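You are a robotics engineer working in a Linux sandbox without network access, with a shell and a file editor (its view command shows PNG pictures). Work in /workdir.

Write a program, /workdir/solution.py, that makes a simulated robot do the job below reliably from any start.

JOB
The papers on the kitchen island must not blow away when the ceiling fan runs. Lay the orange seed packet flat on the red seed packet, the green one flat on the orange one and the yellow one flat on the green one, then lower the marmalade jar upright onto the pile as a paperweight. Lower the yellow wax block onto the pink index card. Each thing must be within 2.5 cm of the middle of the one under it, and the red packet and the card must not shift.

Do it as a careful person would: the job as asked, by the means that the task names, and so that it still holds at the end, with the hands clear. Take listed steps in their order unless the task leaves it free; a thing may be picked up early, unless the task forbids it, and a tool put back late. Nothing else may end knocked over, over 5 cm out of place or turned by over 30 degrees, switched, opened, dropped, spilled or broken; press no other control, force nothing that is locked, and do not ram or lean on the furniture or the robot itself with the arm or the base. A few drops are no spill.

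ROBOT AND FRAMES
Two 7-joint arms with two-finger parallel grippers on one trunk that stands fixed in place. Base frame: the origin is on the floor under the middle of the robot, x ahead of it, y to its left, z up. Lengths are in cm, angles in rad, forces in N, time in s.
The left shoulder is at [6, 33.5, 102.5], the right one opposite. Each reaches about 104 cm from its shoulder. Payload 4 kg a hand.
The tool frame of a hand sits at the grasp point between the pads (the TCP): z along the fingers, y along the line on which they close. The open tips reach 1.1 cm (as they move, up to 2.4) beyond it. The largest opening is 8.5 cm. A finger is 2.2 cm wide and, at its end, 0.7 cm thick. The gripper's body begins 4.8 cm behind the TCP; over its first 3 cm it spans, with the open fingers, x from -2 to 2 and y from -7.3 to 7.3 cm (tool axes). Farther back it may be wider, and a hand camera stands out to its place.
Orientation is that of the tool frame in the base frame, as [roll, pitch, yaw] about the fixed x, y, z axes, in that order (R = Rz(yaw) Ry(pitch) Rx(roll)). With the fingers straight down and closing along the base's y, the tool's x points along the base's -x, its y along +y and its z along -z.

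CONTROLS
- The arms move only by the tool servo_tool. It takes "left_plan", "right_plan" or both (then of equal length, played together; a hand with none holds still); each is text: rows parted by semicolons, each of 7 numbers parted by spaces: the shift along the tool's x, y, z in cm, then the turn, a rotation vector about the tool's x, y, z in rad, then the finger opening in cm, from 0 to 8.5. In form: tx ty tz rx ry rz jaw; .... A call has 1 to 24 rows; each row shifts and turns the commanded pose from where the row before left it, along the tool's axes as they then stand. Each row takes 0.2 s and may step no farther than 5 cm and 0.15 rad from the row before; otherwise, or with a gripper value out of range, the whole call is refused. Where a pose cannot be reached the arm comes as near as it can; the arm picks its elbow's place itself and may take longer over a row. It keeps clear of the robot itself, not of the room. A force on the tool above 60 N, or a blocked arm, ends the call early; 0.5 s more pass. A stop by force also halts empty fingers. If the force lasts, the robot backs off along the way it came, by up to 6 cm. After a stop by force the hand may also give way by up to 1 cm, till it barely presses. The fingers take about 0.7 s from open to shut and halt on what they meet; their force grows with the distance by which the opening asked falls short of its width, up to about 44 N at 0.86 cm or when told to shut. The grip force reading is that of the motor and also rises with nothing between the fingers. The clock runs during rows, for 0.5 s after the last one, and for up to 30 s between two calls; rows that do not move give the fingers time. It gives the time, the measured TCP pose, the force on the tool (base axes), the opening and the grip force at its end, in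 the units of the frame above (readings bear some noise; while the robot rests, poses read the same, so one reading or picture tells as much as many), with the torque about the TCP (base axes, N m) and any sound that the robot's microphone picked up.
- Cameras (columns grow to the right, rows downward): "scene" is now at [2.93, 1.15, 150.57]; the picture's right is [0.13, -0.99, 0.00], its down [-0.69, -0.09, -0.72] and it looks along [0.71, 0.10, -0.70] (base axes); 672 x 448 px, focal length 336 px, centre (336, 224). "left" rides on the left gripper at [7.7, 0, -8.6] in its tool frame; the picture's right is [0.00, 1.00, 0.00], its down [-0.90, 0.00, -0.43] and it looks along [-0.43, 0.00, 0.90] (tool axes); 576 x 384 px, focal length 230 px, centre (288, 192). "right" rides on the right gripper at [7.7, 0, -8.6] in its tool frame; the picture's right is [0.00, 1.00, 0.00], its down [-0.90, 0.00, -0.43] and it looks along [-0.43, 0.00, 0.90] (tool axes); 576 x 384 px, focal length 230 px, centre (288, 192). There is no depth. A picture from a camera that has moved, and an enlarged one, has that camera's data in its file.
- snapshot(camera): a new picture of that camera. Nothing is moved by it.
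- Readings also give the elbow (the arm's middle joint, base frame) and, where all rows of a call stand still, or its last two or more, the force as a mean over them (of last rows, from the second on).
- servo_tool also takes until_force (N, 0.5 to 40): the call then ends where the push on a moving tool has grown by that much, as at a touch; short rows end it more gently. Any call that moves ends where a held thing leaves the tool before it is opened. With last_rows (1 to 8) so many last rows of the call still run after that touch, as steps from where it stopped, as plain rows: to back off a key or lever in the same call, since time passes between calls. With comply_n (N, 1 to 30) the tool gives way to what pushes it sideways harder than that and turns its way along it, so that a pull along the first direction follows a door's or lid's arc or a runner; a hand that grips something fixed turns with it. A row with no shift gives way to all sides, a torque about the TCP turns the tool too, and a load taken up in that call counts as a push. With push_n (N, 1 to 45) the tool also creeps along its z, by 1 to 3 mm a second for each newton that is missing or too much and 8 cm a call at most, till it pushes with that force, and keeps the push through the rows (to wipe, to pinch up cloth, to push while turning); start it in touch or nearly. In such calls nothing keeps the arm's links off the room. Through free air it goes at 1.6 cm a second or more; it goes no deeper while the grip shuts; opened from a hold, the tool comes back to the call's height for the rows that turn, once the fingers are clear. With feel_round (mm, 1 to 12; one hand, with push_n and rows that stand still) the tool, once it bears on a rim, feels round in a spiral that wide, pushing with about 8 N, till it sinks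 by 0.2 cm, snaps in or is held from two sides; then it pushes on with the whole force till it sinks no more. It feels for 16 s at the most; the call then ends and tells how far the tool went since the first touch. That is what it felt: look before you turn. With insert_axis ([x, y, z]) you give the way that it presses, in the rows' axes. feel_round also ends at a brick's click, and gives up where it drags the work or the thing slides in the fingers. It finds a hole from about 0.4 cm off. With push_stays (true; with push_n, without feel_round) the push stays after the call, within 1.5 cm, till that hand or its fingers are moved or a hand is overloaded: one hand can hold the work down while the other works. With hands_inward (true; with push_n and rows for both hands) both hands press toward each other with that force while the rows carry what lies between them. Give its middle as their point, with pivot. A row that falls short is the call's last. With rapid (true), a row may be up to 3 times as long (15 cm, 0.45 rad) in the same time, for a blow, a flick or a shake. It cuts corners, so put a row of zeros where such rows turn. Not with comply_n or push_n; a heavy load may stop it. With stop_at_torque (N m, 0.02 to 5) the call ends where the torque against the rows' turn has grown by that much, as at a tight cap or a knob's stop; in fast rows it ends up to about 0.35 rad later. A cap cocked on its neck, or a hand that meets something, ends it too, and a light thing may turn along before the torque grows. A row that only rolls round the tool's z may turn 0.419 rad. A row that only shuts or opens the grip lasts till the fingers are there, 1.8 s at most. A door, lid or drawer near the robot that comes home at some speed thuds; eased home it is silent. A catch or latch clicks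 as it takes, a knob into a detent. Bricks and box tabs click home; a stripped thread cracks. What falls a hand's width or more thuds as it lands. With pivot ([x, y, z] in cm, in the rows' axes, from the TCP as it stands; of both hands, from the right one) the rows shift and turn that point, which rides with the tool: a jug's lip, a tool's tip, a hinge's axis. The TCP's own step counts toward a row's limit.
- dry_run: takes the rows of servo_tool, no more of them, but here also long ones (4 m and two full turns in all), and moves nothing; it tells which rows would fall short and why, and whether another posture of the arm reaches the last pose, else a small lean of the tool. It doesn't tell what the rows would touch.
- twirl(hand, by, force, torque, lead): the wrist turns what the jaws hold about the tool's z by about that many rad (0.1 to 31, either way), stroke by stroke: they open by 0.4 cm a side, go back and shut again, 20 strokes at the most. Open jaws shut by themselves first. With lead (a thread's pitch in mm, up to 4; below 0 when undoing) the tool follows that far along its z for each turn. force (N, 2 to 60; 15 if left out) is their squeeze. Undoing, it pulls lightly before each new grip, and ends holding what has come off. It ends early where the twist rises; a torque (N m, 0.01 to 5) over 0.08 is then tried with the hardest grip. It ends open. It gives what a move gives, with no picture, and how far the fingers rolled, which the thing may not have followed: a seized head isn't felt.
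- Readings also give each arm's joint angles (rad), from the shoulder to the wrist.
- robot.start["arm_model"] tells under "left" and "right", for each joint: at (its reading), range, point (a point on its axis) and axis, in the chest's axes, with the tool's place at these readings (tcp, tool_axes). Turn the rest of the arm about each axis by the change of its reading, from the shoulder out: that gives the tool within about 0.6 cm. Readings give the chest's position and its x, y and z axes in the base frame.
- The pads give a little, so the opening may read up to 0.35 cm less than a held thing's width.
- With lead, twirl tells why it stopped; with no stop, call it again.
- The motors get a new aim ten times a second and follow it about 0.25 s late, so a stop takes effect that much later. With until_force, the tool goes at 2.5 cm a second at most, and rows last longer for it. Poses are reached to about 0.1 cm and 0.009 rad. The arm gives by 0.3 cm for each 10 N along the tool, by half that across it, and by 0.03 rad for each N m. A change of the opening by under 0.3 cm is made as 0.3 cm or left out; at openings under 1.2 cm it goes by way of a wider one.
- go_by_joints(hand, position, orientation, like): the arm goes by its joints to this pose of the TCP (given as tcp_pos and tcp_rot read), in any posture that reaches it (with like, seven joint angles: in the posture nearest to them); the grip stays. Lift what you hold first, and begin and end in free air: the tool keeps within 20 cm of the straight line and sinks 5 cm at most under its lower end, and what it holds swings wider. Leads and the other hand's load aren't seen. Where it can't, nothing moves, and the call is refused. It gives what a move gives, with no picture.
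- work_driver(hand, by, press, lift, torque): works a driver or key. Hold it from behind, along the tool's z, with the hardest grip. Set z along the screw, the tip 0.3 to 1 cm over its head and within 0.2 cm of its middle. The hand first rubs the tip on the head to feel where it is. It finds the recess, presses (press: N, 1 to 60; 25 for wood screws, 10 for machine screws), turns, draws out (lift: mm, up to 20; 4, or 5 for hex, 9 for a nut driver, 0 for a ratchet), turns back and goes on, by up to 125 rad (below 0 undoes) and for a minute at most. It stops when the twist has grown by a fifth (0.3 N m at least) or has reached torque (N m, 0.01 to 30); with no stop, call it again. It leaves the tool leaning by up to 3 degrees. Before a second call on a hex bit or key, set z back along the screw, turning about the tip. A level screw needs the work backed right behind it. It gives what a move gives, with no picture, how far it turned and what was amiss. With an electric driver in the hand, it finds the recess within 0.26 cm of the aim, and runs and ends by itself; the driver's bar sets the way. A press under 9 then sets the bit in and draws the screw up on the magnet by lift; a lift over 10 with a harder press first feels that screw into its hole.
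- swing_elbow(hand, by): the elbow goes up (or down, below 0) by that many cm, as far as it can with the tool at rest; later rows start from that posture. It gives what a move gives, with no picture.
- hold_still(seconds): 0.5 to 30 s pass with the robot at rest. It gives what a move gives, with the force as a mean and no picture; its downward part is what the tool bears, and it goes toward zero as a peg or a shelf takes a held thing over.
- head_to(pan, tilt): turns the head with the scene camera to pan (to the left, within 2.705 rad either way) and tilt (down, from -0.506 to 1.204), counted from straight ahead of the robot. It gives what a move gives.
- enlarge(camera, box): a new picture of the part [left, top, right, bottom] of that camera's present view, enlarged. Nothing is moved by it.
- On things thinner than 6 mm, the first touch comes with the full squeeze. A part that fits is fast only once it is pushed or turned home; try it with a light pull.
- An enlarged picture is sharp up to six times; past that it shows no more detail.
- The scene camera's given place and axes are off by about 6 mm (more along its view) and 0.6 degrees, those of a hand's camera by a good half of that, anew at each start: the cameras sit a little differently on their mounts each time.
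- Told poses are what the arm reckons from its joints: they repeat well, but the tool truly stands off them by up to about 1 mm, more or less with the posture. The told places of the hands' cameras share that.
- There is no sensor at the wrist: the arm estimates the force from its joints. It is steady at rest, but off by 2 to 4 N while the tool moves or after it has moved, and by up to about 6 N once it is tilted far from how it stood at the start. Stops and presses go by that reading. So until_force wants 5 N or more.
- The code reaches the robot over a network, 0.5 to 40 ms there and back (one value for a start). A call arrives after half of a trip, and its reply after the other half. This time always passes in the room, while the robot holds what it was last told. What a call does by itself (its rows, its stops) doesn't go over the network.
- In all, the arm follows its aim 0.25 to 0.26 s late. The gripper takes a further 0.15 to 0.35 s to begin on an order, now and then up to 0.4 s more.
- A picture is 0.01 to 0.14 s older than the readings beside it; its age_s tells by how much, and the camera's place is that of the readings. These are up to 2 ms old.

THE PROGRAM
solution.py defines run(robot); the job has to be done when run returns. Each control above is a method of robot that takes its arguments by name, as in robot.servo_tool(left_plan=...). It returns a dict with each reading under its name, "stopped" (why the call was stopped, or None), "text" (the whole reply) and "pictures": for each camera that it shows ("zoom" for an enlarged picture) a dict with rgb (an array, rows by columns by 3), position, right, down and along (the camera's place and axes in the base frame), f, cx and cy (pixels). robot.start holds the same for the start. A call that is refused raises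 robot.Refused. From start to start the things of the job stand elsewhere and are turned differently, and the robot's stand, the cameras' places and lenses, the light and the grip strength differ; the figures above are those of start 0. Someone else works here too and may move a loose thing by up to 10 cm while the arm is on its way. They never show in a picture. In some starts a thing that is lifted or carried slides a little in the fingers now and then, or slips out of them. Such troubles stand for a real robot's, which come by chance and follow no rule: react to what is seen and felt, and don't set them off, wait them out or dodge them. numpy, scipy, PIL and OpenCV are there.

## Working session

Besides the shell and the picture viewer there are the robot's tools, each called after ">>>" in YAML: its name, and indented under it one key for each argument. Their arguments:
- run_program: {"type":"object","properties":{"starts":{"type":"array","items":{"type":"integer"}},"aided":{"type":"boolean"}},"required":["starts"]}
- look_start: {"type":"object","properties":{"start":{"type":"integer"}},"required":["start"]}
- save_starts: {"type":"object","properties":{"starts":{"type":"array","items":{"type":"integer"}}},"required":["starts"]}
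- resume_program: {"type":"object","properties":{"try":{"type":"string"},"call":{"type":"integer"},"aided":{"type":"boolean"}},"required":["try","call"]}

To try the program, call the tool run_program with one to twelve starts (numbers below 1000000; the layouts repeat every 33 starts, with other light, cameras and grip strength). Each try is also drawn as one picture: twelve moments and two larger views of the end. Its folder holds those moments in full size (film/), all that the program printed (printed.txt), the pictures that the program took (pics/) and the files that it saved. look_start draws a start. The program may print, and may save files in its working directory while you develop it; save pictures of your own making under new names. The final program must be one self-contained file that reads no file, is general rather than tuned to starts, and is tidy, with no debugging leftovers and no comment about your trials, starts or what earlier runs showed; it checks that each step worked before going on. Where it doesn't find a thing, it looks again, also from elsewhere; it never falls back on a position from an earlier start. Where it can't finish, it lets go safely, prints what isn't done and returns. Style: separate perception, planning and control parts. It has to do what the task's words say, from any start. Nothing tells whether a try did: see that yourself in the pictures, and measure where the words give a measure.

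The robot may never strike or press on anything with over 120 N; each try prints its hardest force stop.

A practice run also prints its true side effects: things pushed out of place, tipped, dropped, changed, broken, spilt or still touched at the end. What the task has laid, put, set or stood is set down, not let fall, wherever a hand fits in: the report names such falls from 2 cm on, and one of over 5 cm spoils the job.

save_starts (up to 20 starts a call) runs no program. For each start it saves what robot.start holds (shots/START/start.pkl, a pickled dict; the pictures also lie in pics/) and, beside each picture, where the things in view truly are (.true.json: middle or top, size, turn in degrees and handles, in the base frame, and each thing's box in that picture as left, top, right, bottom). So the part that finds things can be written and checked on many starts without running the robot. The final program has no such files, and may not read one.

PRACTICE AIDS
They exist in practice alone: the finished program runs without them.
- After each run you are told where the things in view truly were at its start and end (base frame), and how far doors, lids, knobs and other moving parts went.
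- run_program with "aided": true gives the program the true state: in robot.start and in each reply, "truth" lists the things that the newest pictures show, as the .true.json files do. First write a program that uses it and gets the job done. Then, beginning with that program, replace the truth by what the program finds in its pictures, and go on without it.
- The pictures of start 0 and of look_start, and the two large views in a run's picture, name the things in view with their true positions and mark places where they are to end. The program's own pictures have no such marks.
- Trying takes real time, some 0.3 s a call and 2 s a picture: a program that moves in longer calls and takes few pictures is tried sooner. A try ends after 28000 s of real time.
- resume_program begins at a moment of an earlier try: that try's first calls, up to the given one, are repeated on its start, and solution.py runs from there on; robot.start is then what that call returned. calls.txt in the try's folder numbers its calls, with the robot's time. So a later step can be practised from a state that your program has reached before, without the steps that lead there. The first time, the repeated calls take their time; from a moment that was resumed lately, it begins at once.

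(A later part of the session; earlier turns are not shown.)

```bash
cd /workdir; cat > summ.py <<'E'
import pickle,json,glob,sys
for s in range(40):
    try: d=pickle.load(open(f'shots/{s}/start.pkl','rb'))
    except: continue
    T={}
    for c in ['scene','left','right']:
        for t in json.load(open(f'shots/{s}/pics/000_{c}.true.json'))['things']:
            T.setdefault(t['name'],t)
            if 'box' in t: T[t['name']].setdefault('seen',[]).append(c[0])
    print(s,d['left_tcp_pos'],d['right_tcp_pos'],d['head pan, tilt'],d['pictures']['scene']['position'],d['pictures']['scene']['f'],d['pictures']['left']['f'], d['chest position'])
    for n,t in T.items(): print('    ',n,t['centre'],t['size'],t['yaw'],t['foot_top_z'],t.get('seen'))
E
python3 summ.py
```

```text
0 [39.97, 22.76, 109.2] [44.17, -12.8, 106.59] [0.134, 0.773] [  2.93   1.15 150.57] 335.6 230.0 [0.0, 0.0, 102.49]
     carrot seed packet [58.0, 21.4, 88.2] [7.5, 11.0, 0.4] -90.0 [88.0, 88.4] ['s', 'l', 'r']
     tomato seed packet [82.9, -1.1, 88.2] [7.5, 11.0, 0.4] 104.0 [88.0, 88.4] ['s', 'l', 'r']
     bean seed packet [84.0, 20.3, 88.2] [7.5, 11.0, 0.4] -90.0 [88.0, 88.4] ['s', 'l']
     corn seed packet [81.6, -22.1, 88.2] [7.5, 11.0, 0.4] -90.0 [88.0, 88.4] ['r']
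     marmalade jar [90.0, 32.8, 92.7] [6.8, 6.5, 9.5] -55.0 [88.0, 97.5] ['s']
     beeswax block [62.2, -16.3, 89.3] [8.0, 5.6, 2.6] -168.0 [88.0, 90.6] ['s', 'l', 'r']
     batch card [58.9, 9.2, 88.1] [12.7, 7.6, 0.2] -140.0 [88.0, 88.2] ['s', 'l', 'r']
1 [31.99, 56.26, 112.33] [40.37, -21.94, 116.33] [0.024, 0.881] [  2.43   0.2  149.68] 270.7 230.0 [-0.02, 0.01, 102.48]
     carrot seed packet [81.3, 26.5, 88.2] [7.5, 11.0, 0.4] -90.0 [88.0, 88.4] ['s', 'r']
     tomato seed packet [58.3, 18.6, 88.2] [7.5, 11.0, 0.4] 0.0 [88.0, 88.4] ['s', 'l', 'r']
     bean seed packet [76.8, 17.8, 88.2] [7.5, 11.0, 0.4] -90.0 [88.0, 88.4] ['s', 'l', 'r']
     corn seed packet [83.4, -7.8, 88.2] [7.5, 11.0, 0.4] -90.0 [88.0, 88.4] ['s', 'l', 'r']
     marmalade jar [87.1, 3.9, 92.7] [6.8, 6.5, 9.5] 12.0 [88.0, 97.5] ['s', 'r']
     beeswax block [59.6, -35.8, 89.3] [8.0, 5.6, 2.6] -24.0 [88.0, 90.6] ['s', 'r']
     batch card [70.2, -33.4, 88.1] [12.7, 7.6, 0.2] 91.0 [88.0, 88.2] ['s', 'r']
2 [48.76, 42.47, 108.73] [37.46, -3.74, 106.58] [0.168, 0.864] [  2.41   1.36 149.82] 316.1 230.0 [-0.0, -0.0, 102.49]
     carrot seed packet [56.4, 32.8, 88.2] [7.5, 11.0, 0.4] -90.0 [88.0, 88.4] ['s', 'l', 'r']
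     tomato seed packet [59.7, 41.0, 88.2] [7.5, 11.0, 0.4] 87.0 [88.0, 88.4] ['s', 'l', 'r']
     bean seed packet [78.3, 34.7, 88.2] [7.5, 11.0, 0.4] -90.0 [88.0, 88.4] ['s', 'l']
     corn seed packet [66.2, 9.4, 88.2] [7.5, 11.0, 0.4] -90.0 [88.0, 88.4] ['s', 'l', 'r']
     marmalade jar [86.2, 14.2, 92.7] [6.8, 6.5, 9.5] -93.0 [88.0, 97.5] ['s', 'l']
     beeswax block [80.8, -3.2, 89.3] [8.0, 5.6, 2.6] -162.0 [88.0, 90.6] ['s', 'l', 'r']
     batch card [55.0, 18.8, 88.1] [12.7, 7.6, 0.2] 18.0 [88.0, 88.2] ['s', 'l', 'r']
3 [30.89, 57.37, 108.72] [43.83, -13.85, 112.73] [0.005, 0.841] [2.65e+00 4.00e-02 1.50e+02] 342.2 230.0 [-0.01, 0.02, 102.49]
     carrot seed packet [60.8, 19.8, 88.2] [7.5, 11.0, 0.4] -90.0 [88.0, 88.4] ['s', 'l', 'r']
     tomato seed packet [79.3, 24.9, 88.2] [7.5, 11.0, 0.4] -20.0 [88.0, 88.4] ['s', 'l', 'r']
     bean seed packet [74.7, 40.3, 88.2] [7.5, 11.0, 0.4] -90.0 [88.0, 88.4] ['s', 'l', 'r']
     corn seed packet [68.5, -24.7, 88.2] [7.5, 11.0, 0.4] -90.0 [88.0, 88.4] ['s', 'r']
     marmalade jar [75.1, 6.2, 92.7] [6.8, 6.5, 9.5] 111.0 [88.0, 97.5] ['s', 'l', 'r']
     beeswax block [83.2, -20.8, 89.3] [8.0, 5.6, 2.6] -101.0 [88.0, 90.6] ['s', 'r']
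     batch card [54.7, -13.5, 88.1] [12.7, 7.6, 0.2] 26.0 [88.0, 88.2] ['s', 'r']
4 [40.11, 22.27, 113.86] [34.68, -14.63, 119.41] [-0.091, 0.922] [  2.28  -0.72 149.2 ] 303.7 230.0 [-0.01, -0.0, 102.49]
     carrot seed packet [57.4, 25.2, 88.2] [7.5, 11.0, 0.4] -90.0 [88.0, 88.4] ['s', 'l', 'r']
     tomato seed packet [50.4, 2.7, 88.2] [7.5, 11.0, 0.4] -174.0 [88.0, 88.4] ['s', 'l', 'r']
     bean seed packet [84.4, 29.8, 88.2] [7.5, 11.0, 0.4] -90.0 [88.0, 88.4] ['s', 'l']
     corn seed packet [61.1, -1.8, 88.2] [7.5, 11.0, 0.4] -90.0 [88.0, 88.4] ['s', 'l', 'r']
     marmalade jar [74.6, -2.0, 92.7] [6.8, 6.5, 9.5] -104.0 [88.0, 97.5] ['s', 'r']
     beeswax block [83.1, -28.9, 89.3] [8.0, 5.6, 2.6] -70.0 [88.0, 90.6] ['r']
     batch card [50.6, -16.1, 88.1] [12.7, 7.6, 0.2] 31.0 [88.0, 88.2] ['s', 'l', 'r']
5 [24.02, 62.29, 118.43] [45.48, -6.66, 106.62] [0.01, 0.744] [3.1500e+00 1.0000e-01 1.5084e+02] 275.1 230.0 [0.01, 0.01, 102.47]
     carrot seed packet [63.3, 44.3, 88.2] [7.5, 11.0, 0.4] -90.0 [88.0, 88.4] ['s', 'l']
     tomato seed packet [62.6, 29.4, 88.2] [7.5, 11.0, 0.4] 108.0 [88.0, 88.4] ['s', 'l', 'r']
     bean seed packet [86.7, 36.4, 88.2] [7.5, 11.0, 0.4] -90.0 [88.0, 88.4] ['s', 'l']
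     corn seed packet [78.6, 20.2, 88.2] [7.5, 11.0, 0.4] -90.0 [88.0, 88.4] ['s', 'r']
     marmalade jar [75.9, 8.0, 92.7] [6.8, 6.5, 9.5] -163.0 [88.0, 97.5] ['s', 'r']
     beeswax block [73.9, -12.5, 89.3] [8.0, 5.6, 2.6] 163.0 [88.0, 90.6] ['l', 'r']
     batch card [58.8, 4.3, 88.1] [12.7, 7.6, 0.2] -12.0 [88.0, 88.2] ['s', 'l', 'r']
6 [33.1, 17.86, 118.69] [43.52, -14.81, 113.94] [0.361, 0.667] [  2.9    3.21 151.51] 307.4 230.0 [0.01, -0.0, 102.49]
     carrot seed packet [45.3, 21.8, 88.2] [7.5, 11.0, 0.4] -90.0 [88.0, 88.4] ['s', 'l', 'r']
     tomato seed packet [57.3, 17.2, 88.2] [7.5, 11.0, 0.4] 72.0 [88.0, 88.4] ['s', 'l', 'r']
     bean seed packet [64.8, 36.5, 88.2] [7.5, 11.0, 0.4] -90.0 [88.0, 88.4] ['s', 'l', 'r']
     corn seed packet [79.3, -0.9, 88.2] [7.5, 11.0, 0.4] -90.0 [88.0, 88.4] ['s', 'l', 'r']
     marmalade jar [71.6, 9.0, 92.7] [6.8, 6.5, 9.5] -172.0 [88.0, 97.5] ['s', 'l']
     beeswax block [68.8, -2.1, 89.3] [8.0, 5.6, 2.6] 53.0 [88.0, 90.6] ['s', 'l', 'r']
     batch card [58.7, -1.5, 88.1] [12.7, 7.6, 0.2] -79.0 [88.0, 88.2] ['s', 'l', 'r']
7 [34.22, 15.7, 117.66] [34.55, -15.06, 118.42] [-0.152, 0.78] [  2.87  -1.31 150.51] 254.0 230.0 [-0.02, 0.01, 102.49]
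     carrot seed packet [55.2, 13.5, 88.2] [7.5, 11.0, 0.4] -90.0 [88.0, 88.4] ['s', 'l', 'r']
     tomato seed packet [56.4, 4.2, 88.2] [7.5, 11.0, 0.4] -79.0 [88.0, 88.4] ['s', 'l', 'r']
     bean seed packet [71.9, 28.1, 88.2] [7.5, 11.0, 0.4] -90.0 [88.0, 88.4] ['s', 'l', 'r']
     corn seed packet [72.8, -13.6, 88.2] [7.5, 11.0, 0.4] -90.0 [88.0, 88.4] ['s', 'r']
     marmalade jar [82.3, 19.4, 92.7] [6.8, 6.5, 9.5] -175.0 [88.0, 97.5] ['s', 'l', 'r']
     beeswax block [75.3, -40.5, 89.3] [8.0, 5.6, 2.6] -73.0 [88.0, 90.6] ['s', 'l', 'r']
     batch card [61.1, -19.1, 88.1] [12.7, 7.6, 0.2] 68.0 [88.0, 88.2] ['s', 'l', 'r']
8 [40.84, 21.28, 115.32] [35.94, -11.17, 118.69] [0.134, 0.681] [  3.35   1.2  151.4 ] 252.3 230.0 [0.01, -0.01, 102.48]
     carrot seed packet [64.9, 17.3, 88.2] [7.5, 11.0, 0.4] -90.0 [88.0, 88.4] ['s', 'l', 'r']
     tomato seed packet [76.6, 14.2, 88.2] [7.5, 11.0, 0.4] -101.0 [88.0, 88.4] ['s', 'l', 'r']
     bean seed packet [77.9, 35.6, 88.2] [7.5, 11.0, 0.4] -90.0 [88.0, 88.4] ['s', 'l', 'r']
     corn seed packet [76.3, -6.9, 88.2] [7.5, 11.0, 0.4] -90.0 [88.0, 88.4] ['s', 'r']
     marmalade jar [88.9, 11.7, 92.7] [6.8, 6.5, 9.5] -37.0 [88.0, 97.5] ['s', 'l', 'r']
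     beeswax block [75.5, -32.2, 89.3] [8.0, 5.6, 2.6] -140.0 [88.0, 90.6] ['l', 'r']
     batch card [59.9, -29.9, 88.1] [12.7, 7.6, 0.2] -110.0 [88.0, 88.2] ['s', 'l', 'r']
9 [45.87, 29.17, 111.73] [45.53, -6.31, 109.99] [0.422, 0.714] [  2.67   3.71 150.94] 270.2 230.0 [-0.0, -0.0, 102.51]
     carrot seed packet [62.1, 50.0, 88.2] [7.5, 11.0, 0.4] -90.0 [88.0, 88.4] ['s', 'l']
     tomato seed packet [52.8, 32.9, 88.2] [7.5, 11.0, 0.4] -109.0 [88.0, 88.4] ['s', 'l', 'r']
     bean seed packet [77.5, 35.7, 88.2] [7.5, 11.0, 0.4] -90.0 [88.0, 88.4] ['s', 'l', 'r']
     corn seed packet [78.0, 6.0, 88.2] [7.5, 11.0, 0.4] -90.0 [88.0, 88.4] ['s', 'l', 'r']
     marmalade jar [75.0, 24.9, 92.7] [6.8, 6.5, 9.5] 99.0 [88.0, 97.5] ['s', 'l', 'r']
     beeswax block [72.3, -13.2, 89.3] [8.0, 5.6, 2.6] 164.0 [88.0, 90.6] ['s', 'l', 'r']
     batch card [48.7, 0.9, 88.1] [12.7, 7.6, 0.2] 74.0 [88.0, 88.2] ['s', 'l', 'r']
10 [43.67, 14.29, 113.01] [41.66, -19.47, 111.94] [0.04, 0.71] [  3.29   0.36 151.12] 295.4 230.0 [0.01, -0.01, 102.49]
     carrot seed packet [64.4, 27.6, 88.2] [7.5, 11.0, 0.4] -90.0 [88.0, 88.4] ['s', 'l', 'r']
     tomato seed packet [65.3, 12.1, 88.2] [7.5, 11.0, 0.4] -119.0 [88.0, 88.4] ['s', 'l', 'r']
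     bean seed packet [80.6, 28.9, 88.2] [7.5, 11.0, 0.4] -90.0 [88.0, 88.4] ['s', 'l', 'r']
     corn seed packet [70.8, -19.4, 88.2] [7.5, 11.0, 0.4] -90.0 [88.0, 88.4] ['s', 'l', 'r']
     marmalade jar [81.3, 10.6, 92.7] [6.8, 6.5, 9.5] -105.0 [88.0, 97.5] ['s', 'l', 'r']
     beeswax block [83.7, -26.9, 89.3] [8.0, 5.6, 2.6] 40.0 [88.0, 90.6] ['s', 'r']
     batch card [59.9, -5.6, 88.1] [12.7, 7.6, 0.2] -19.0 [88.0, 88.2] ['s', 'l', 'r']
11 [30.33, 57.89, 108.69] [35.79, -11.67, 116.05] [0.096, 0.726] [  3.18   0.85 150.98] 267.5 230.0 [-0.0, -0.02, 102.49]
     carrot seed packet [69.9, 30.5, 88.2] [7.5, 11.0, 0.4] -90.0 [88.0, 88.4] ['s', 'r']
     tomato seed packet [77.5, 7.3, 88.2] [7.5, 11.0, 0.4] -2.0 [88.0, 88.4] ['s', 'r']
     bean seed packet [89.4, 40.5, 88.2] [7.5, 11.0, 0.4] -90.0 [88.0, 88.4] ['s']
     corn seed packet [91.6, -28.5, 88.2] [7.5, 11.0, 0.4] -90.0 [88.0, 88.4] ['r']
     marmalade jar [90.0, 25.9, 92.7] [6.8, 6.5, 9.5] -101.0 [88.0, 97.5] ['s', 'r']
     beeswax block [64.5, -23.6, 89.3] [8.0, 5.6, 2.6] -6.0 [88.0, 90.6] ['s', 'r']
     batch card [89.5, -0.5, 88.1] [12.7, 7.6, 0.2] 83.0 [88.0, 88.2] ['s', 'r']
12 [54.17, 4.43, 110.62] [39.02, -37.78, 114.98] [-0.358, 0.712] [  2.73  -3.11 151.12] 264.7 230.0 [-0.0, 0.01, 102.48]
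     carrot seed packet [44.8, 11.5, 88.2] [7.5, 11.0, 0.4] -90.0 [88.0, 88.4] ['s', 'l', 'r']
     tomato seed packet [50.3, -12.0, 88.2] [7.5, 11.0, 0.4] -152.0 [88.0, 88.4] ['s', 'l', 'r']
     bean seed packet [78.8, 7.7, 88.2] [7.5, 11.0, 0.4] -90.0 [88.0, 88.4] ['s', 'l']
     corn seed packet [66.8, -23.7, 88.2] [7.5, 11.0, 0.4] -90.0 [88.0, 88.4] ['s', 'l', 'r']
     marmalade jar [63.8, -13.4, 92.7] [6.8, 6.5, 9.5] -174.0 [88.0, 97.5] ['s', 'l', 'r']
     beeswax block [64.2, -45.3, 89.3] [8.0, 5.6, 2.6] -114.0 [88.0, 90.6] ['s', 'r']
     batch card [47.9, -40.5, 88.1] [12.7, 7.6, 0.2] 77.0 [88.0, 88.2] ['s', 'r']
13 [45.78, 58.88, 110.19] [38.13, -25.65, 117.96] [-0.154, 0.735] [  3.08  -1.34 150.91] 295.8 230.0 [0.0, -0.01, 102.48]
     carrot seed packet [64.1, 16.6, 88.2] [7.5, 11.0, 0.4] -90.0 [88.0, 88.4] ['s', 'l', 'r']
     tomato seed packet [50.6, -17.5, 88.2] [7.5, 11.0, 0.4] 33.0 [88.0, 88.4] ['s', 'r']
     bean seed packet [79.6, 12.7, 88.2] [7.5, 11.0, 0.4] -90.0 [88.0, 88.4] ['s', 'l', 'r']
     corn seed packet [84.2, -21.2, 88.2] [7.5, 11.0, 0.4] -90.0 [88.0, 88.4] ['s', 'r']
     marmalade jar [86.9, -9.5, 92.7] [6.8, 6.5, 9.5] -169.0 [88.0, 97.5] ['s', 'r']
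     beeswax block [75.9, -34.2, 89.3] [8.0, 5.6, 2.6] -166.0 [88.0, 90.6] ['s', 'r']
     batch card [50.6, -29.7, 88.1] [12.7, 7.6, 0.2] -170.0 [88.0, 88.2] ['s', 'r']
14 [39.39, 23.72, 113.57] [34.78, -14.23, 119.52] [0.154, 1.047] [  1.28   1.06 148.43] 254.3 230.0 [-0.01, -0.01, 102.48]
     carrot seed packet [28.3, 36.6, 88.2] [7.5, 11.0, 0.4] -90.0 [88.0, 88.4] ['s', 'l', 'r']
     tomato seed packet [31.7, 12.0, 88.2] [7.5, 11.0, 0.4] 107.0 [88.0, 88.4] ['s', 'l', 'r']
     bean seed packet [54.0, 35.0, 88.2] [7.5, 11.0, 0.4] -90.0 [88.0, 88.4] ['s', 'l', 'r']
     corn seed packet [48.6, -7.7, 88.2] [7.5, 11.0, 0.4] -90.0 [88.0, 88.4] ['s', 'l', 'r']
     marmalade jar [49.4, 9.3, 92.7] [6.8, 6.5, 9.5] 108.0 [88.0, 97.5] ['s', 'l', 'r']
     beeswax block [43.0, -27.4, 89.3] [8.0, 5.6, 2.6] -97.0 [88.0, 90.6] ['s', 'r']
     batch card [31.2, -18.4, 88.1] [12.7, 7.6, 0.2] -79.0 [88.0, 88.2] ['s', 'l', 'r']
15 [44.4, 60.97, 106.59] [41.84, -19.09, 112.3] [-0.243, 0.737] [  2.92  -2.11 150.89] 340.5 230.0 [0.01, 0.0, 102.47]
     carrot seed packet [55.4, 23.3, 88.2] [7.5, 11.0, 0.4] -90.0 [88.0, 88.4] ['s', 'l', 'r']
     tomato seed packet [57.4, 6.6, 88.2] [7.5, 11.0, 0.4] 48.0 [88.0, 88.4] ['s', 'r']
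     bean seed packet [70.7, 15.9, 88.2] [7.5, 11.0, 0.4] -90.0 [88.0, 88.4] ['s', 'l', 'r']
     corn seed packet [78.4, -27.8, 88.2] [7.5, 11.0, 0.4] -90.0 [88.0, 88.4] ['s', 'r']
     marmalade jar [67.4, -5.9, 92.7] [6.8, 6.5, 9.5] 92.0 [88.0, 97.5] ['s', 'r']
     beeswax block [54.2, -18.0, 89.3] [8.0, 5.6, 2.6] -109.0 [88.0, 90.6] ['s', 'r']
     batch card [51.9, -31.1, 88.1] [12.7, 7.6, 0.2] 144.0 [88.0, 88.2] ['s', 'r']
16 [45.32, 38.44, 113.51] [37.57, -2.4, 106.62] [0.351, 0.908] [  1.79   2.7  149.46] 295.6 230.0 [-0.01, -0.0, 102.47]
     carrot seed packet [78.2, 37.1, 88.2] [7.5, 11.0, 0.4] -90.0 [88.0, 88.4] ['s', 'l']
     tomato seed packet [54.5, 33.4, 88.2] [7.5, 11.0, 0.4] -155.0 [88.0, 88.4] ['s', 'l', 'r']
     bean seed packet [67.9, 56.3, 88.2] [7.5, 11.0, 0.4] -90.0 [88.0, 88.4] ['s', 'l']
     corn seed packet [84.2, -7.8, 88.2] [7.5, 11.0, 0.4] -90.0 [88.0, 88.4] ['l', 'r']
     marmalade jar [82.7, 27.0, 92.7] [6.8, 6.5, 9.5] 29.0 [88.0, 97.5] ['s', 'l']
     beeswax block [52.4, -10.7, 89.3] [8.0, 5.6, 2.6] 159.0 [88.0, 90.6] ['s', 'l', 'r']
     batch card [53.7, 18.2, 88.1] [12.7, 7.6, 0.2] 172.0 [88.0, 88.2] ['s', 'l', 'r']
17 [47.19, 26.89, 109.25] [42.07, -18.74, 108.58] [0.04, 0.771] [  3.01   0.34 150.59] 267.5 230.0 [0.01, -0.02, 102.49]
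     carrot seed packet [73.2, 22.8, 88.2] [7.5, 11.0, 0.4] -90.0 [88.0, 88.4] ['s', 'l', 'r']
     tomato seed packet [65.8, 9.0, 88.2] [7.5, 11.0, 0.4] -55.0 [88.0, 88.4] ['s', 'l', 'r']
     bean seed packet [74.7, 34.8, 88.2] [7.5, 11.0, 0.4] -90.0 [88.0, 88.4] ['s', 'l', 'r']
     corn seed packet [81.3, -3.9, 88.2] [7.5, 11.0, 0.4] -90.0 [88.0, 88.4] ['s', 'l', 'r']
     marmalade jar [87.3, -15.2, 92.7] [6.8, 6.5, 9.5] -142.0 [88.0, 97.5] ['s']
     beeswax block [62.7, -11.6, 89.3] [8.0, 5.6, 2.6] 84.0 [88.0, 90.6] ['s', 'l', 'r']
     batch card [71.6, -16.7, 88.1] [12.7, 7.6, 0.2] -84.0 [88.0, 88.2] ['s', 'l', 'r']
18 [43.89, 32.11, 112.47] [45.04, -9.37, 106.64] [0.131, 0.735] [  3.11   1.15 150.9 ] 321.8 230.0 [0.0, -0.01, 102.49]
     carrot seed packet [55.7, 43.8, 88.2] [7.5, 11.0, 0.4] -90.0 [88.0, 88.4] ['s', 'l']
     tomato seed packet [58.0, 22.5, 88.2] [7.5, 11.0, 0.4] -142.0 [88.0, 88.4] ['s', 'l', 'r']
     bean seed packet [71.7, 32.2, 88.2] [7.5, 11.0, 0.4] -90.0 [88.0, 88.4] ['s', 'l', 'r']
     corn seed packet [76.9, -0.6, 88.2] [7.5, 11.0, 0.4] -90.0 [88.0, 88.4] ['s', 'l', 'r']
     marmalade jar [81.4, 17.6, 92.7] [6.8, 6.5, 9.5] 67.0 [88.0, 97.5] ['s', 'l', 'r']
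     beeswax block [81.1, -16.1, 89.3] [8.0, 5.6, 2.6] 62.0 [88.0, 90.6] ['l', 'r']
     batch card [64.6, 7.0, 88.1] [12.7, 7.6, 0.2] 94.0 [88.0, 88.2] ['s', 'l', 'r']
19 [44.95, 9.69, 106.58] [39.73, -23.2, 113.43] [-0.337, 0.848] [  2.16  -2.71 149.95] 263.5 230.0 [-0.01, 0.0, 102.49]
     carrot seed packet [54.3, 21.4, 88.2] [7.5, 11.0, 0.4] -90.0 [88.0, 88.4] ['s', 'l', 'r']
     tomato seed packet [42.2, 8.7, 88.2] [7.5, 11.0, 0.4] -73.0 [88.0, 88.4] ['s', 'l', 'r']
     bean seed packet [65.8, 12.1, 88.2] [7.5, 11.0, 0.4] -90.0 [88.0, 88.4] ['s', 'l', 'r']
     corn seed packet [48.4, -17.4, 88.2] [7.5, 11.0, 0.4] -90.0 [88.0, 88.4] ['s', 'l', 'r']
     marmalade jar [66.7, 2.4, 92.7] [6.8, 6.5, 9.5] -106.0 [88.0, 97.5] ['s', 'l', 'r']
     beeswax block [31.8, -37.0, 89.3] [8.0, 5.6, 2.6] -179.0 [88.0, 90.6] ['s', 'r']
     batch card [33.3, -16.0, 88.1] [12.7, 7.6, 0.2] -113.0 [88.0, 88.2] ['s', 'l', 'r']
20 [31.66, 56.62, 110.83] [42.78, -16.78, 109.0] [-0.133, 0.833] [  2.62  -1.1  150.07] 332.9 230.0 [-0.0, -0.0, 102.49]
     carrot seed packet [80.9, 35.0, 88.2] [7.5, 11.0, 0.4] -90.0 [88.0, 88.4] ['s', 'l', 'r']
     tomato seed packet [69.0, 1.4, 88.2] [7.5, 11.0, 0.4] 56.0 [88.0, 88.4] ['s', 'l', 'r']
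     bean seed packet [67.7, 18.2, 88.2] [7.5, 11.0, 0.4] -90.0 [88.0, 88.4] ['s', 'l', 'r']
     corn seed packet [78.1, -25.8, 88.2] [7.5, 11.0, 0.4] -90.0 [88.0, 88.4] ['s', 'r']
     marmalade jar [85.4, 22.2, 92.7] [6.8, 6.5, 9.5] -100.0 [88.0, 97.5] ['s']
     beeswax block [89.1, -21.8, 89.3] [8.0, 5.6, 2.6] -117.0 [88.0, 90.6] ['s']
     batch card [69.2, -13.2, 88.1] [12.7, 7.6, 0.2] -148.0 [88.0, 88.2] ['s', 'r']
21 [44.67, 10.82, 109.92] [34.47, -30.48, 118.17] [-0.323, 0.773] [  2.56  -2.73 150.57] 310.5 230.0 [-0.0, 0.01, 102.47]
     carrot seed packet [54.4, 8.8, 88.2] [7.5, 11.0, 0.4] -90.0 [88.0, 88.4] ['s', 'l', 'r']
     tomato seed packet [56.4, -1.3, 88.2] [7.5, 11.0, 0.4] 98.0 [88.0, 88.4] ['s', 'l', 'r']
     bean seed packet [76.0, 17.2, 88.2] [7.5, 11.0, 0.4] -90.0 [88.0, 88.4] ['s', 'l', 'r']
     corn seed packet [66.7, -31.5, 88.2] [7.5, 11.0, 0.4] -90.0 [88.0, 88.4] ['s', 'l', 'r']
     marmalade jar [78.0, -23.4, 92.7] [6.8, 6.5, 9.5] -150.0 [88.0, 97.5] ['s', 'l', 'r']
     beeswax block [47.0, -39.1, 89.3] [8.0, 5.6, 2.6] 48.0 [88.0, 90.6] ['s', 'r']
     batch card [45.8, -22.5, 88.1] [12.7, 7.6, 0.2] -143.0 [88.0, 88.2] ['s', 'l', 'r']
22 [32.28, 56.08, 116.74] [40.14, -22.4, 115.05] [-0.019, 0.606] [  3.7   -0.17 152.07] 311.6 230.0 [0.0, -0.0, 102.49]
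     carrot seed packet [62.6, 27.1, 88.2] [7.5, 11.0, 0.4] -90.0 [88.0, 88.4] ['s', 'l', 'r']
     tomato seed packet [58.6, 12.1, 88.2] [7.5, 11.0, 0.4] -64.0 [88.0, 88.4] ['s', 'l', 'r']
     bean seed packet [91.0, 29.2, 88.2] [7.5, 11.0, 0.4] -90.0 [88.0, 88.4] ['s', 'l']
     corn seed packet [83.5, -24.3, 88.2] [7.5, 11.0, 0.4] -90.0 [88.0, 88.4] ['s', 'r']
     marmalade jar [88.4, 2.3, 92.7] [6.8, 6.5, 9.5] 34.0 [88.0, 97.5] ['s', 'r']
     beeswax block [69.5, -30.1, 89.3] [8.0, 5.6, 2.6] 60.0 [88.0, 90.6] ['s', 'r']
     batch card [60.5, -12.3, 88.1] [12.7, 7.6, 0.2] -105.0 [88.0, 88.2] ['s', 'l', 'r']
23 [35.58, 12.09, 118.77] [40.43, -21.92, 111.76] [0.002, 0.93] [  2.13   0.   149.29] 290.6 230.0 [-0.01, 0.01, 102.49]
     carrot seed packet [48.4, 25.8, 88.2] [7.5, 11.0, 0.4] -90.0 [88.0, 88.4] ['s', 'l', 'r']
     tomato seed packet [52.6, 4.6, 88.2] [7.5, 11.0, 0.4] 141.0 [88.0, 88.4] ['s', 'l', 'r']
     bean seed packet [60.8, 16.0, 88.2] [7.5, 11.0, 0.4] -90.0 [88.0, 88.4] ['s', 'l', 'r']
     corn seed packet [71.9, -30.3, 88.2] [7.5, 11.0, 0.4] -90.0 [88.0, 88.4] ['s', 'l', 'r']
     marmalade jar [78.5, -14.4, 92.7] [6.8, 6.5, 9.5] -175.0 [88.0, 97.5] ['s', 'l', 'r']
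     beeswax block [65.1, -15.5, 89.3] [8.0, 5.6, 2.6] 108.0 [88.0, 90.6] ['s', 'l', 'r']
     batch card [48.8, -24.7, 88.1] [12.7, 7.6, 0.2] -46.0 [88.0, 88.2] ['s', 'l', 'r']
24 [41.05, 35.43, 114.71] [36.47, -9.23, 117.95] [0.04, 0.899] [  2.32   0.31 149.53] 312.8 230.0 [0.01, -0.0, 102.49]
     carrot seed packet [57.3, 36.1, 88.2] [7.5, 11.0, 0.4] -90.0 [88.0, 88.4] ['s', 'l', 'r']
     tomato seed packet [53.4, 26.9, 88.2] [7.5, 11.0, 0.4] -100.0 [88.0, 88.4] ['s', 'l', 'r']
     bean seed packet [80.1, 35.7, 88.2] [7.5, 11.0, 0.4] -90.0 [88.0, 88.4] ['s', 'l']
     corn seed packet [77.3, 5.0, 88.2] [7.5, 11.0, 0.4] -90.0 [88.0, 88.4] ['s', 'l', 'r']
     marmalade jar [71.9, 20.9, 92.7] [6.8, 6.5, 9.5] -50.0 [88.0, 97.5] ['s', 'l']
     beeswax block [73.9, -9.0, 89.3] [8.0, 5.6, 2.6] 47.0 [88.0, 90.6] ['s', 'l', 'r']
     batch card [58.5, 0.9, 88.1] [12.7, 7.6, 0.2] -82.0 [88.0, 88.2] ['s', 'l', 'r']
25 [35.62, 12.13, 118.8] [43.53, -14.58, 112.29] [-0.01, 0.974] [ 1.8500e+00 -8.0000e-02  1.4895e+02] 289.6 230.0 [0.01, -0.0, 102.49]
     carrot seed packet [43.3, 29.9, 88.2] [7.5, 11.0, 0.4] -90.0 [88.0, 88.4] ['s', 'l', 'r']
     tomato seed packet [35.6, 8.5, 88.2] [7.5, 11.0, 0.4] 91.0 [88.0, 88.4] ['s', 'l', 'r']
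     bean seed packet [54.8, 12.0, 88.2] [7.5, 11.0, 0.4] -90.0 [88.0, 88.4] ['s', 'l', 'r']
     corn seed packet [37.5, -3.8, 88.2] [7.5, 11.0, 0.4] -90.0 [88.0, 88.4] ['s', 'l', 'r']
     marmalade jar [41.9, 19.2, 92.7] [6.8, 6.5, 9.5] 77.0 [88.0, 97.5] ['s', 'l', 'r']
     beeswax block [49.5, -31.3, 89.3] [8.0, 5.6, 2.6] -57.0 [88.0, 90.6] ['s', 'l', 'r']
     batch card [30.8, -26.9, 88.1] [12.7, 7.6, 0.2] 87.0 [88.0, 88.2] ['s', 'l', 'r']
26 [34.37, 15.24, 119.23] [42.82, -16.74, 109.7] [-0.113, 0.679] [  3.38  -1.02 151.4 ] 326.7 230.0 [-0.02, 0.0, 102.48]
     carrot seed packet [65.7, 28.7, 88.2] [7.5, 11.0, 0.4] -90.0 [88.0, 88.4] ['s', 'l', 'r']
     tomato seed packet [57.5, 6.9, 88.2] [7.5, 11.0, 0.4] -7.0 [88.0, 88.4] ['s', 'l', 'r']
     bean seed packet [78.3, 21.8, 88.2] [7.5, 11.0, 0.4] -90.0 [88.0, 88.4] ['s', 'l', 'r']
     corn seed packet [77.3, -28.0, 88.2] [7.5, 11.0, 0.4] -90.0 [88.0, 88.4] ['l', 'r']
     marmalade jar [69.0, 4.9, 92.7] [6.8, 6.5, 9.5] -74.0 [88.0, 97.5] ['s', 'l', 'r']
     beeswax block [48.4, -26.0, 89.3] [8.0, 5.6, 2.6] 69.0 [88.0, 90.6] ['s', 'l', 'r']
     batch card [63.4, -17.7, 88.1] [12.7, 7.6, 0.2] -157.0 [88.0, 88.2] ['s', 'l', 'r']
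27 [43.74, 14.36, 110.19] [41.13, -20.63, 109.15] [0.218, 0.66] [  3.29   1.96 151.57] 342.3 230.0 [0.0, -0.0, 102.45]
     carrot seed packet [59.0, 21.7, 88.2] [7.5, 11.0, 0.4] -90.0 [88.0, 88.4] ['s', 'l', 'r']
     tomato seed packet [56.7, -1.1, 88.2] [7.5, 11.0, 0.4] 164.0 [88.0, 88.4] ['s', 'l', 'r']
     bean seed packet [72.6, 30.1, 88.2] [7.5, 11.0, 0.4] -90.0 [88.0, 88.4] ['s', 'l', 'r']
     corn seed packet [82.4, -14.1, 88.2] [7.5, 11.0, 0.4] -90.0 [88.0, 88.4] ['s', 'r']
     marmalade jar [82.6, 2.4, 92.7] [6.8, 6.5, 9.5] 127.0 [88.0, 97.5] ['s', 'l']
     beeswax block [58.7, -19.1, 89.3] [8.0, 5.6, 2.6] 149.0 [88.0, 90.6] ['s', 'l', 'r']
     batch card [70.5, -1.5, 88.1] [12.7, 7.6, 0.2] -81.0 [88.0, 88.2] ['s', 'l', 'r']
28 [39.47, 23.56, 117.0] [36.0, -10.96, 119.04] [0.072, 0.843] [  2.62   0.58 150.  ] 270.5 230.0 [-0.0, -0.0, 102.49]
     carrot seed packet [71.6, 41.8, 88.2] [7.5, 11.0, 0.4] -90.0 [88.0, 88.4] ['s', 'l', 'r']
     tomato seed packet [68.3, 13.7, 88.2] [7.5, 11.0, 0.4] 97.0 [88.0, 88.4] ['s', 'l']
     bean seed packet [89.4, 41.7, 88.2] [7.5, 11.0, 0.4] -90.0 [88.0, 88.4] ['l', 'r']
     corn seed packet [82.6, -21.8, 88.2] [7.5, 11.0, 0.4] -90.0 [88.0, 88.4] ['s', 'l', 'r']
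     marmalade jar [85.8, 32.6, 92.7] [6.8, 6.5, 9.5] 94.0 [88.0, 97.5] ['s', 'l']
     beeswax block [60.4, -12.2, 89.3] [8.0, 5.6, 2.6] -110.0 [88.0, 90.6] ['s', 'l', 'r']
     batch card [54.8, 4.7, 88.1] [12.7, 7.6, 0.2] -64.0 [88.0, 88.2] ['s', 'l', 'r']
29 [36.89, 7.33, 115.34] [38.8, -24.73, 112.67] [-0.075, 0.81] [  2.8   -0.63 150.26] 325.6 230.0 [-0.0, -0.0, 102.49]
     carrot seed packet [48.8, 18.8, 88.2] [7.5, 11.0, 0.4] -90.0 [88.0, 88.4] ['s', 'l', 'r']
     tomato seed packet [55.1, -5.5, 88.2] [7.5, 11.0, 0.4] -31.0 [88.0, 88.4] ['s', 'l', 'r']
     bean seed packet [77.7, 20.8, 88.2] [7.5, 11.0, 0.4] -90.0 [88.0, 88.4] ['l', 'r']
     corn seed packet [74.4, -47.2, 88.2] [7.5, 11.0, 0.4] -90.0 [88.0, 88.4] ['s', 'l', 'r']
     marmalade jar [74.5, -7.7, 92.7] [6.8, 6.5, 9.5] -94.0 [88.0, 97.5] ['s', 'l', 'r']
     beeswax block [44.8, -30.8, 89.3] [8.0, 5.6, 2.6] 10.0 [88.0, 90.6] ['s', 'l', 'r']
     batch card [67.3, -31.7, 88.1] [12.7, 7.6, 0.2] -88.0 [88.0, 88.2] ['s', 'l', 'r']
30 [45.48, 6.24, 115.38] [34.43, -30.53, 118.89] [-0.147, 0.714] [  3.19  -1.3  151.09] 255.6 230.0 [-0.01, 0.0, 102.49]
     carrot seed packet [74.1, 9.2, 88.2] [7.5, 11.0, 0.4] -90.0 [88.0, 88.4] ['s', 'l', 'r']
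     tomato seed packet [48.0, 4.2, 88.2] [7.5, 11.0, 0.4] -48.0 [88.0, 88.4] ['s', 'l', 'r']
     bean seed packet [75.3, 0.5, 88.2] [7.5, 11.0, 0.4] -90.0 [88.0, 88.4] ['s', 'l']
     corn seed packet [64.4, -25.1, 88.2] [7.5, 11.0, 0.4] -90.0 [88.0, 88.4] ['s', 'l', 'r']
     marmalade jar [76.9, -32.9, 92.7] [6.8, 6.5, 9.5] -43.0 [88.0, 97.5] ['s', 'l', 'r']
     beeswax block [70.7, -49.8, 89.3] [8.0, 5.6, 2.6] -4.0 [88.0, 90.6] ['s', 'l', 'r']
     batch card [50.0, -39.9, 88.1] [12.7, 7.6, 0.2] 141.0 [88.0, 88.2] ['s', 'l', 'r']
31 [39.52, 23.35, 113.6] [37.0, -6.85, 116.61] [0.195, 1.042] [  1.27   1.35 148.46] 290.9 230.0 [0.02, -0.0, 102.49]
     carrot seed packet [31.2, 33.9, 88.2] [7.5, 11.0, 0.4] -90.0 [88.0, 88.4] ['s', 'l', 'r']
     tomato seed packet [33.7, 20.9, 88.2] [7.5, 11.0, 0.4] 44.0 [88.0, 88.4] ['s', 'l', 'r']
     bean seed packet [56.3, 33.7, 88.2] [7.5, 11.0, 0.4] -90.0 [88.0, 88.4] ['s', 'l', 'r']
     corn seed packet [53.5, -6.4, 88.2] [7.5, 11.0, 0.4] -90.0 [88.0, 88.4] ['s', 'l', 'r']
     marmalade jar [52.2, 7.4, 92.7] [6.8, 6.5, 9.5] 55.0 [88.0, 97.5] ['s', 'l', 'r']
     beeswax block [45.9, -17.0, 89.3] [8.0, 5.6, 2.6] -153.0 [88.0, 90.6] ['s', 'l', 'r']
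     batch card [34.1, -3.9, 88.1] [12.7, 7.6, 0.2] 28.0 [88.0, 88.2] ['s', 'l', 'r']
32 [39.1, 24.24, 115.08] [44.81, -10.17, 106.59] [0.073, 0.946] [  2.02   0.56 149.17] 324.4 230.0 [0.01, 0.0, 102.47]
     carrot seed packet [52.4, 41.6, 88.2] [7.5, 11.0, 0.4] -90.0 [88.0, 88.4] ['s', 'l']
     tomato seed packet [57.3, 15.9, 88.2] [7.5, 11.0, 0.4] -65.0 [88.0, 88.4] ['s', 'l', 'r']
     bean seed packet [64.3, 41.4, 88.2] [7.5, 11.0, 0.4] -90.0 [88.0, 88.4] ['s', 'l']
     corn seed packet [75.1, -9.8, 88.2] [7.5, 11.0, 0.4] -90.0 [88.0, 88.4] ['s', 'l', 'r']
     marmalade jar [70.2, 31.8, 92.7] [6.8, 6.5, 9.5] 104.0 [88.0, 97.5] ['s', 'l', 'r']
     beeswax block [58.8, -21.4, 89.3] [8.0, 5.6, 2.6] -58.0 [88.0, 90.6] ['s', 'l', 'r']
     batch card [57.2, 3.4, 88.1] [12.7, 7.6, 0.2] 10.0 [88.0, 88.2] ['s', 'l', 'r']
33 [30.51, 57.96, 117.85] [34.76, -14.41, 117.3] [-0.141, 0.777] [  2.9   -1.22 150.53] 253.1 230.0 [-0.01, -0.0, 102.47]
     carrot seed packet [58.0, 21.4, 88.2] [7.5, 11.0, 0.4] -90.0 [88.0, 88.4] ['s', 'l', 'r']
     tomato seed packet [82.9, -1.1, 88.2] [7.5, 11.0, 0.4] 104.0 [88.0, 88.4] ['s', 'r']
     bean seed packet [84.0, 20.3, 88.2] [7.5, 11.0, 0.4] -90.0 [88.0, 88.4] ['s']
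     corn seed packet [81.6, -22.1, 88.2] [7.5, 11.0, 0.4] -90.0 [88.0, 88.4] ['s', 'r']
     marmalade jar [90.0, 32.8, 92.7] [6.8, 6.5, 9.5] -55.0 [88.0, 97.5] ['s', 'l', 'r']
     beeswax block [62.2, -16.3, 89.3] [8.0, 5.6, 2.6] -168.0 [88.0, 90.6] ['s', 'r']
     batch card [58.9, 9.2, 88.1] [12.7, 7.6, 0.2] -140.0 [88.0, 88.2] ['s', 'l', 'r']
34 [32.21, 56.2, 116.18] [34.12, -15.77, 117.43] [-0.08, 0.637] [  3.56  -0.74 151.79] 266.0 230.0 [0.0, 0.01, 102.49]
     carrot seed packet [81.3, 26.5, 88.2] [7.5, 11.0, 0.4] -90.0 [88.0, 88.4] ['s', 'l']
     tomato seed packet [58.3, 18.6, 88.2] [7.5, 11.0, 0.4] 0.0 [88.0, 88.4] ['s', 'l', 'r']
     bean seed packet [76.8, 17.8, 88.2] [7.5, 11.0, 0.4] -90.0 [88.0, 88.4] ['s']
     corn seed packet [83.4, -7.8, 88.2] [7.5, 11.0, 0.4] -90.0 [88.0, 88.4] ['s', 'l', 'r']
     marmalade jar [87.1, 3.9, 92.7] [6.8, 6.5, 9.5] 12.0 [88.0, 97.5] ['s', 'r']
     beeswax block [59.6, -35.8, 89.3] [8.0, 5.6, 2.6] -24.0 [88.0, 90.6] ['s']
     batch card [70.2, -33.4, 88.1] [12.7, 7.6, 0.2] 91.0 [88.0, 88.2] ['s', 'r']
35 [40.17, 36.68, 116.76] [37.15, -6.24, 114.61] [0.007, 0.628] [3.6300e+00 7.0000e-02 1.5187e+02] 267.0 230.0 [-0.0, -0.01, 102.48]
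     carrot seed packet [56.4, 32.8, 88.2] [7.5, 11.0, 0.4] -90.0 [88.0, 88.4] ['s', 'l', 'r']
     tomato seed packet [59.7, 41.0, 88.2] [7.5, 11.0, 0.4] 87.0 [88.0, 88.4] ['s', 'l', 'r']
     bean seed packet [78.3, 34.7, 88.2] [7.5, 11.0, 0.4] -90.0 [88.0, 88.4] ['s', 'l', 'r']
     corn seed packet [66.2, 9.4, 88.2] [7.5, 11.0, 0.4] -90.0 [88.0, 88.4] ['s', 'l', 'r']
     marmalade jar [86.2, 14.2, 92.7] [6.8, 6.5, 9.5] -93.0 [88.0, 97.5] ['s', 'l', 'r']
     beeswax block [80.8, -3.2, 89.3] [8.0, 5.6, 2.6] -162.0 [88.0, 90.6] ['s', 'l', 'r']
     batch card [55.0, 18.8, 88.1] [12.7, 7.6, 0.2] 18.0 [88.0, 88.2] ['s', 'l', 'r']
36 [40.79, 21.23, 112.8] [40.77, -21.23, 111.25] [0.312, 0.974] [  1.5    2.29 148.96] 284.7 230.0 [0.02, 0.0, 102.49]
     carrot seed packet [60.8, 19.8, 88.2] [7.5, 11.0, 0.4] -90.0 [88.0, 88.4] ['s', 'l', 'r']
     tomato seed packet [79.3, 24.9, 88.2] [7.5, 11.0, 0.4] -20.0 [88.0, 88.4] ['s', 'l']
     bean seed packet [74.7, 40.3, 88.2] [7.5, 11.0, 0.4] -90.0 [88.0, 88.4] ['s', 'l', 'r']
     corn seed packet [68.5, -24.7, 88.2] [7.5, 11.0, 0.4] -90.0 [88.0, 88.4] ['s', 'l', 'r']
     marmalade jar [75.1, 6.2, 92.7] [6.8, 6.5, 9.5] 111.0 [88.0, 97.5] ['s', 'l', 'r']
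     beeswax block [83.2, -20.8, 89.3] [8.0, 5.6, 2.6] -101.0 [88.0, 90.6] ['s', 'r']
     batch card [54.7, -13.5, 88.1] [12.7, 7.6, 0.2] 26.0 [88.0, 88.2] ['s', 'l', 'r']
37 [33.63, 16.9, 117.49] [43.64, -14.62, 111.94] [0.134, 0.763] [  2.98   1.16 150.66] 314.2 230.0 [-0.01, 0.01, 102.47]
     carrot seed packet [57.4, 25.2, 88.2] [7.5, 11.0, 0.4] -90.0 [88.0, 88.4] ['s', 'l', 'r']
     tomato seed packet [50.4, 2.7, 88.2] [7.5, 11.0, 0.4] -174.0 [88.0, 88.4] ['s', 'l', 'r']
     bean seed packet [84.4, 29.8, 88.2] [7.5, 11.0, 0.4] -90.0 [88.0, 88.4] ['s', 'l']
     corn seed packet [61.1, -1.8, 88.2] [7.5, 11.0, 0.4] -90.0 [88.0, 88.4] ['s', 'l', 'r']
     marmalade jar [74.6, -2.0, 92.7] [6.8, 6.5, 9.5] -104.0 [88.0, 97.5] ['s', 'l', 'r']
     beeswax block [83.1, -28.9, 89.3] [8.0, 5.6, 2.6] -70.0 [88.0, 90.6] ['r']
     batch card [50.6, -16.1, 88.1] [12.7, 7.6, 0.2] 31.0 [88.0, 88.2] ['s', 'l', 'r']
38 [23.98, 62.25, 118.19] [37.21, -5.29, 119.01] [0.157, 0.651] [  3.42   1.43 151.65] 252.8 230.0 [-0.01, 0.0, 102.49]
     carrot seed packet [63.3, 44.3, 88.2] [7.5, 11.0, 0.4] -90.0 [88.0, 88.4] ['s', 'l', 'r']
     tomato seed packet [62.6, 29.4, 88.2] [7.5, 11.0, 0.4] 108.0 [88.0, 88.4] ['s', 'l', 'r']
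     bean seed packet [86.7, 36.4, 88.2] [7.5, 11.0, 0.4] -90.0 [88.0, 88.4] ['s', 'l']
     corn seed packet [78.6, 20.2, 88.2] [7.5, 11.0, 0.4] -90.0 [88.0, 88.4] ['s', 'r']
     marmalade jar [75.9, 8.0, 92.7] [6.8, 6.5, 9.5] -163.0 [88.0, 97.5] ['s', 'r']
     beeswax block [73.9, -12.5, 89.3] [8.0, 5.6, 2.6] 163.0 [88.0, 90.6] ['s', 'l', 'r']
     batch card [58.8, 4.3, 88.1] [12.7, 7.6, 0.2] -12.0 [88.0, 88.2] ['s', 'l', 'r']
39 [44.17, 31.7, 112.35] [45.08, -9.11, 106.63] [0.077, 0.902] [  2.28   0.61 149.51] 337.3 230.0 [0.0, -0.01, 102.48]
     carrot seed packet [45.3, 21.8, 88.2] [7.5, 11.0, 0.4] -90.0 [88.0, 88.4] ['s', 'l', 'r']
     tomato seed packet [57.3, 17.2, 88.2] [7.5, 11.0, 0.4] 72.0 [88.0, 88.4] ['s', 'l', 'r']
     bean seed packet [64.8, 36.5, 88.2] [7.5, 11.0, 0.4] -90.0 [88.0, 88.4] ['s', 'l', 'r']
     corn seed packet [79.3, -0.9, 88.2] [7.5, 11.0, 0.4] -90.0 [88.0, 88.4] ['s', 'l', 'r']
     marmalade jar [71.6, 9.0, 92.7] [6.8, 6.5, 9.5] -172.0 [88.0, 97.5] ['s', 'r']
     beeswax block [68.8, -2.1, 89.3] [8.0, 5.6, 2.6] 53.0 [88.0, 90.6] ['s', 'l', 'r']
     batch card [58.7, -1.5, 88.1] [12.7, 7.6, 0.2] -79.0 [88.0, 88.2] ['s', 'l', 'r']
```

```bash
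cd /workdir; mkdir -p tmp; cat > mont.py <<'E'
import sys,cv2,numpy as np
def mont(files,out,cols=3,scale=1.0):
    ims=[cv2.imread(f) if isinstance(f,str) else f for f in files]
    h=max(i.shape[0] for i in ims); w=max(i.shape[1] for i in ims)
    rows=(len(ims)+cols-1)//cols
    M=np.zeros((rows*h,cols*w,3),np.uint8)
    for k,i in enumerate(ims):
        M[k//cols*h:k//cols*h+i.shape[0],k%cols*w:k%cols*w+i.shape[1]]=i
        if isinstance(files[k],str): cv2.putText(M,files[k][-34:],(k%cols*w+3,k//cols*h+14),0,0.45,(0,255,0),1)
    if scale!=1: M=cv2.resize(M,None,fx=scale,fy=scale,interpolation=cv2.INTER_AREA if scale<1 else cv2.INTER_CUBIC)
    cv2.imwrite(out,M)
if __name__=='__main__':
    mont(sys.argv[4:],sys.argv[1],int(sys.argv[2]),float(sys.argv[3]))
E
python3 mont.py tmp/a.png 3 1 shots/{0,1,2,3,11,14,19,25,30}/pics/000_scene.png; python3 mont.py tmp/b.png 3 1 shots/{14,25,31}/pics/000_{left,right}.png shots/{6,12,19}/pics/000_left.png
```

```text
(no output)
```

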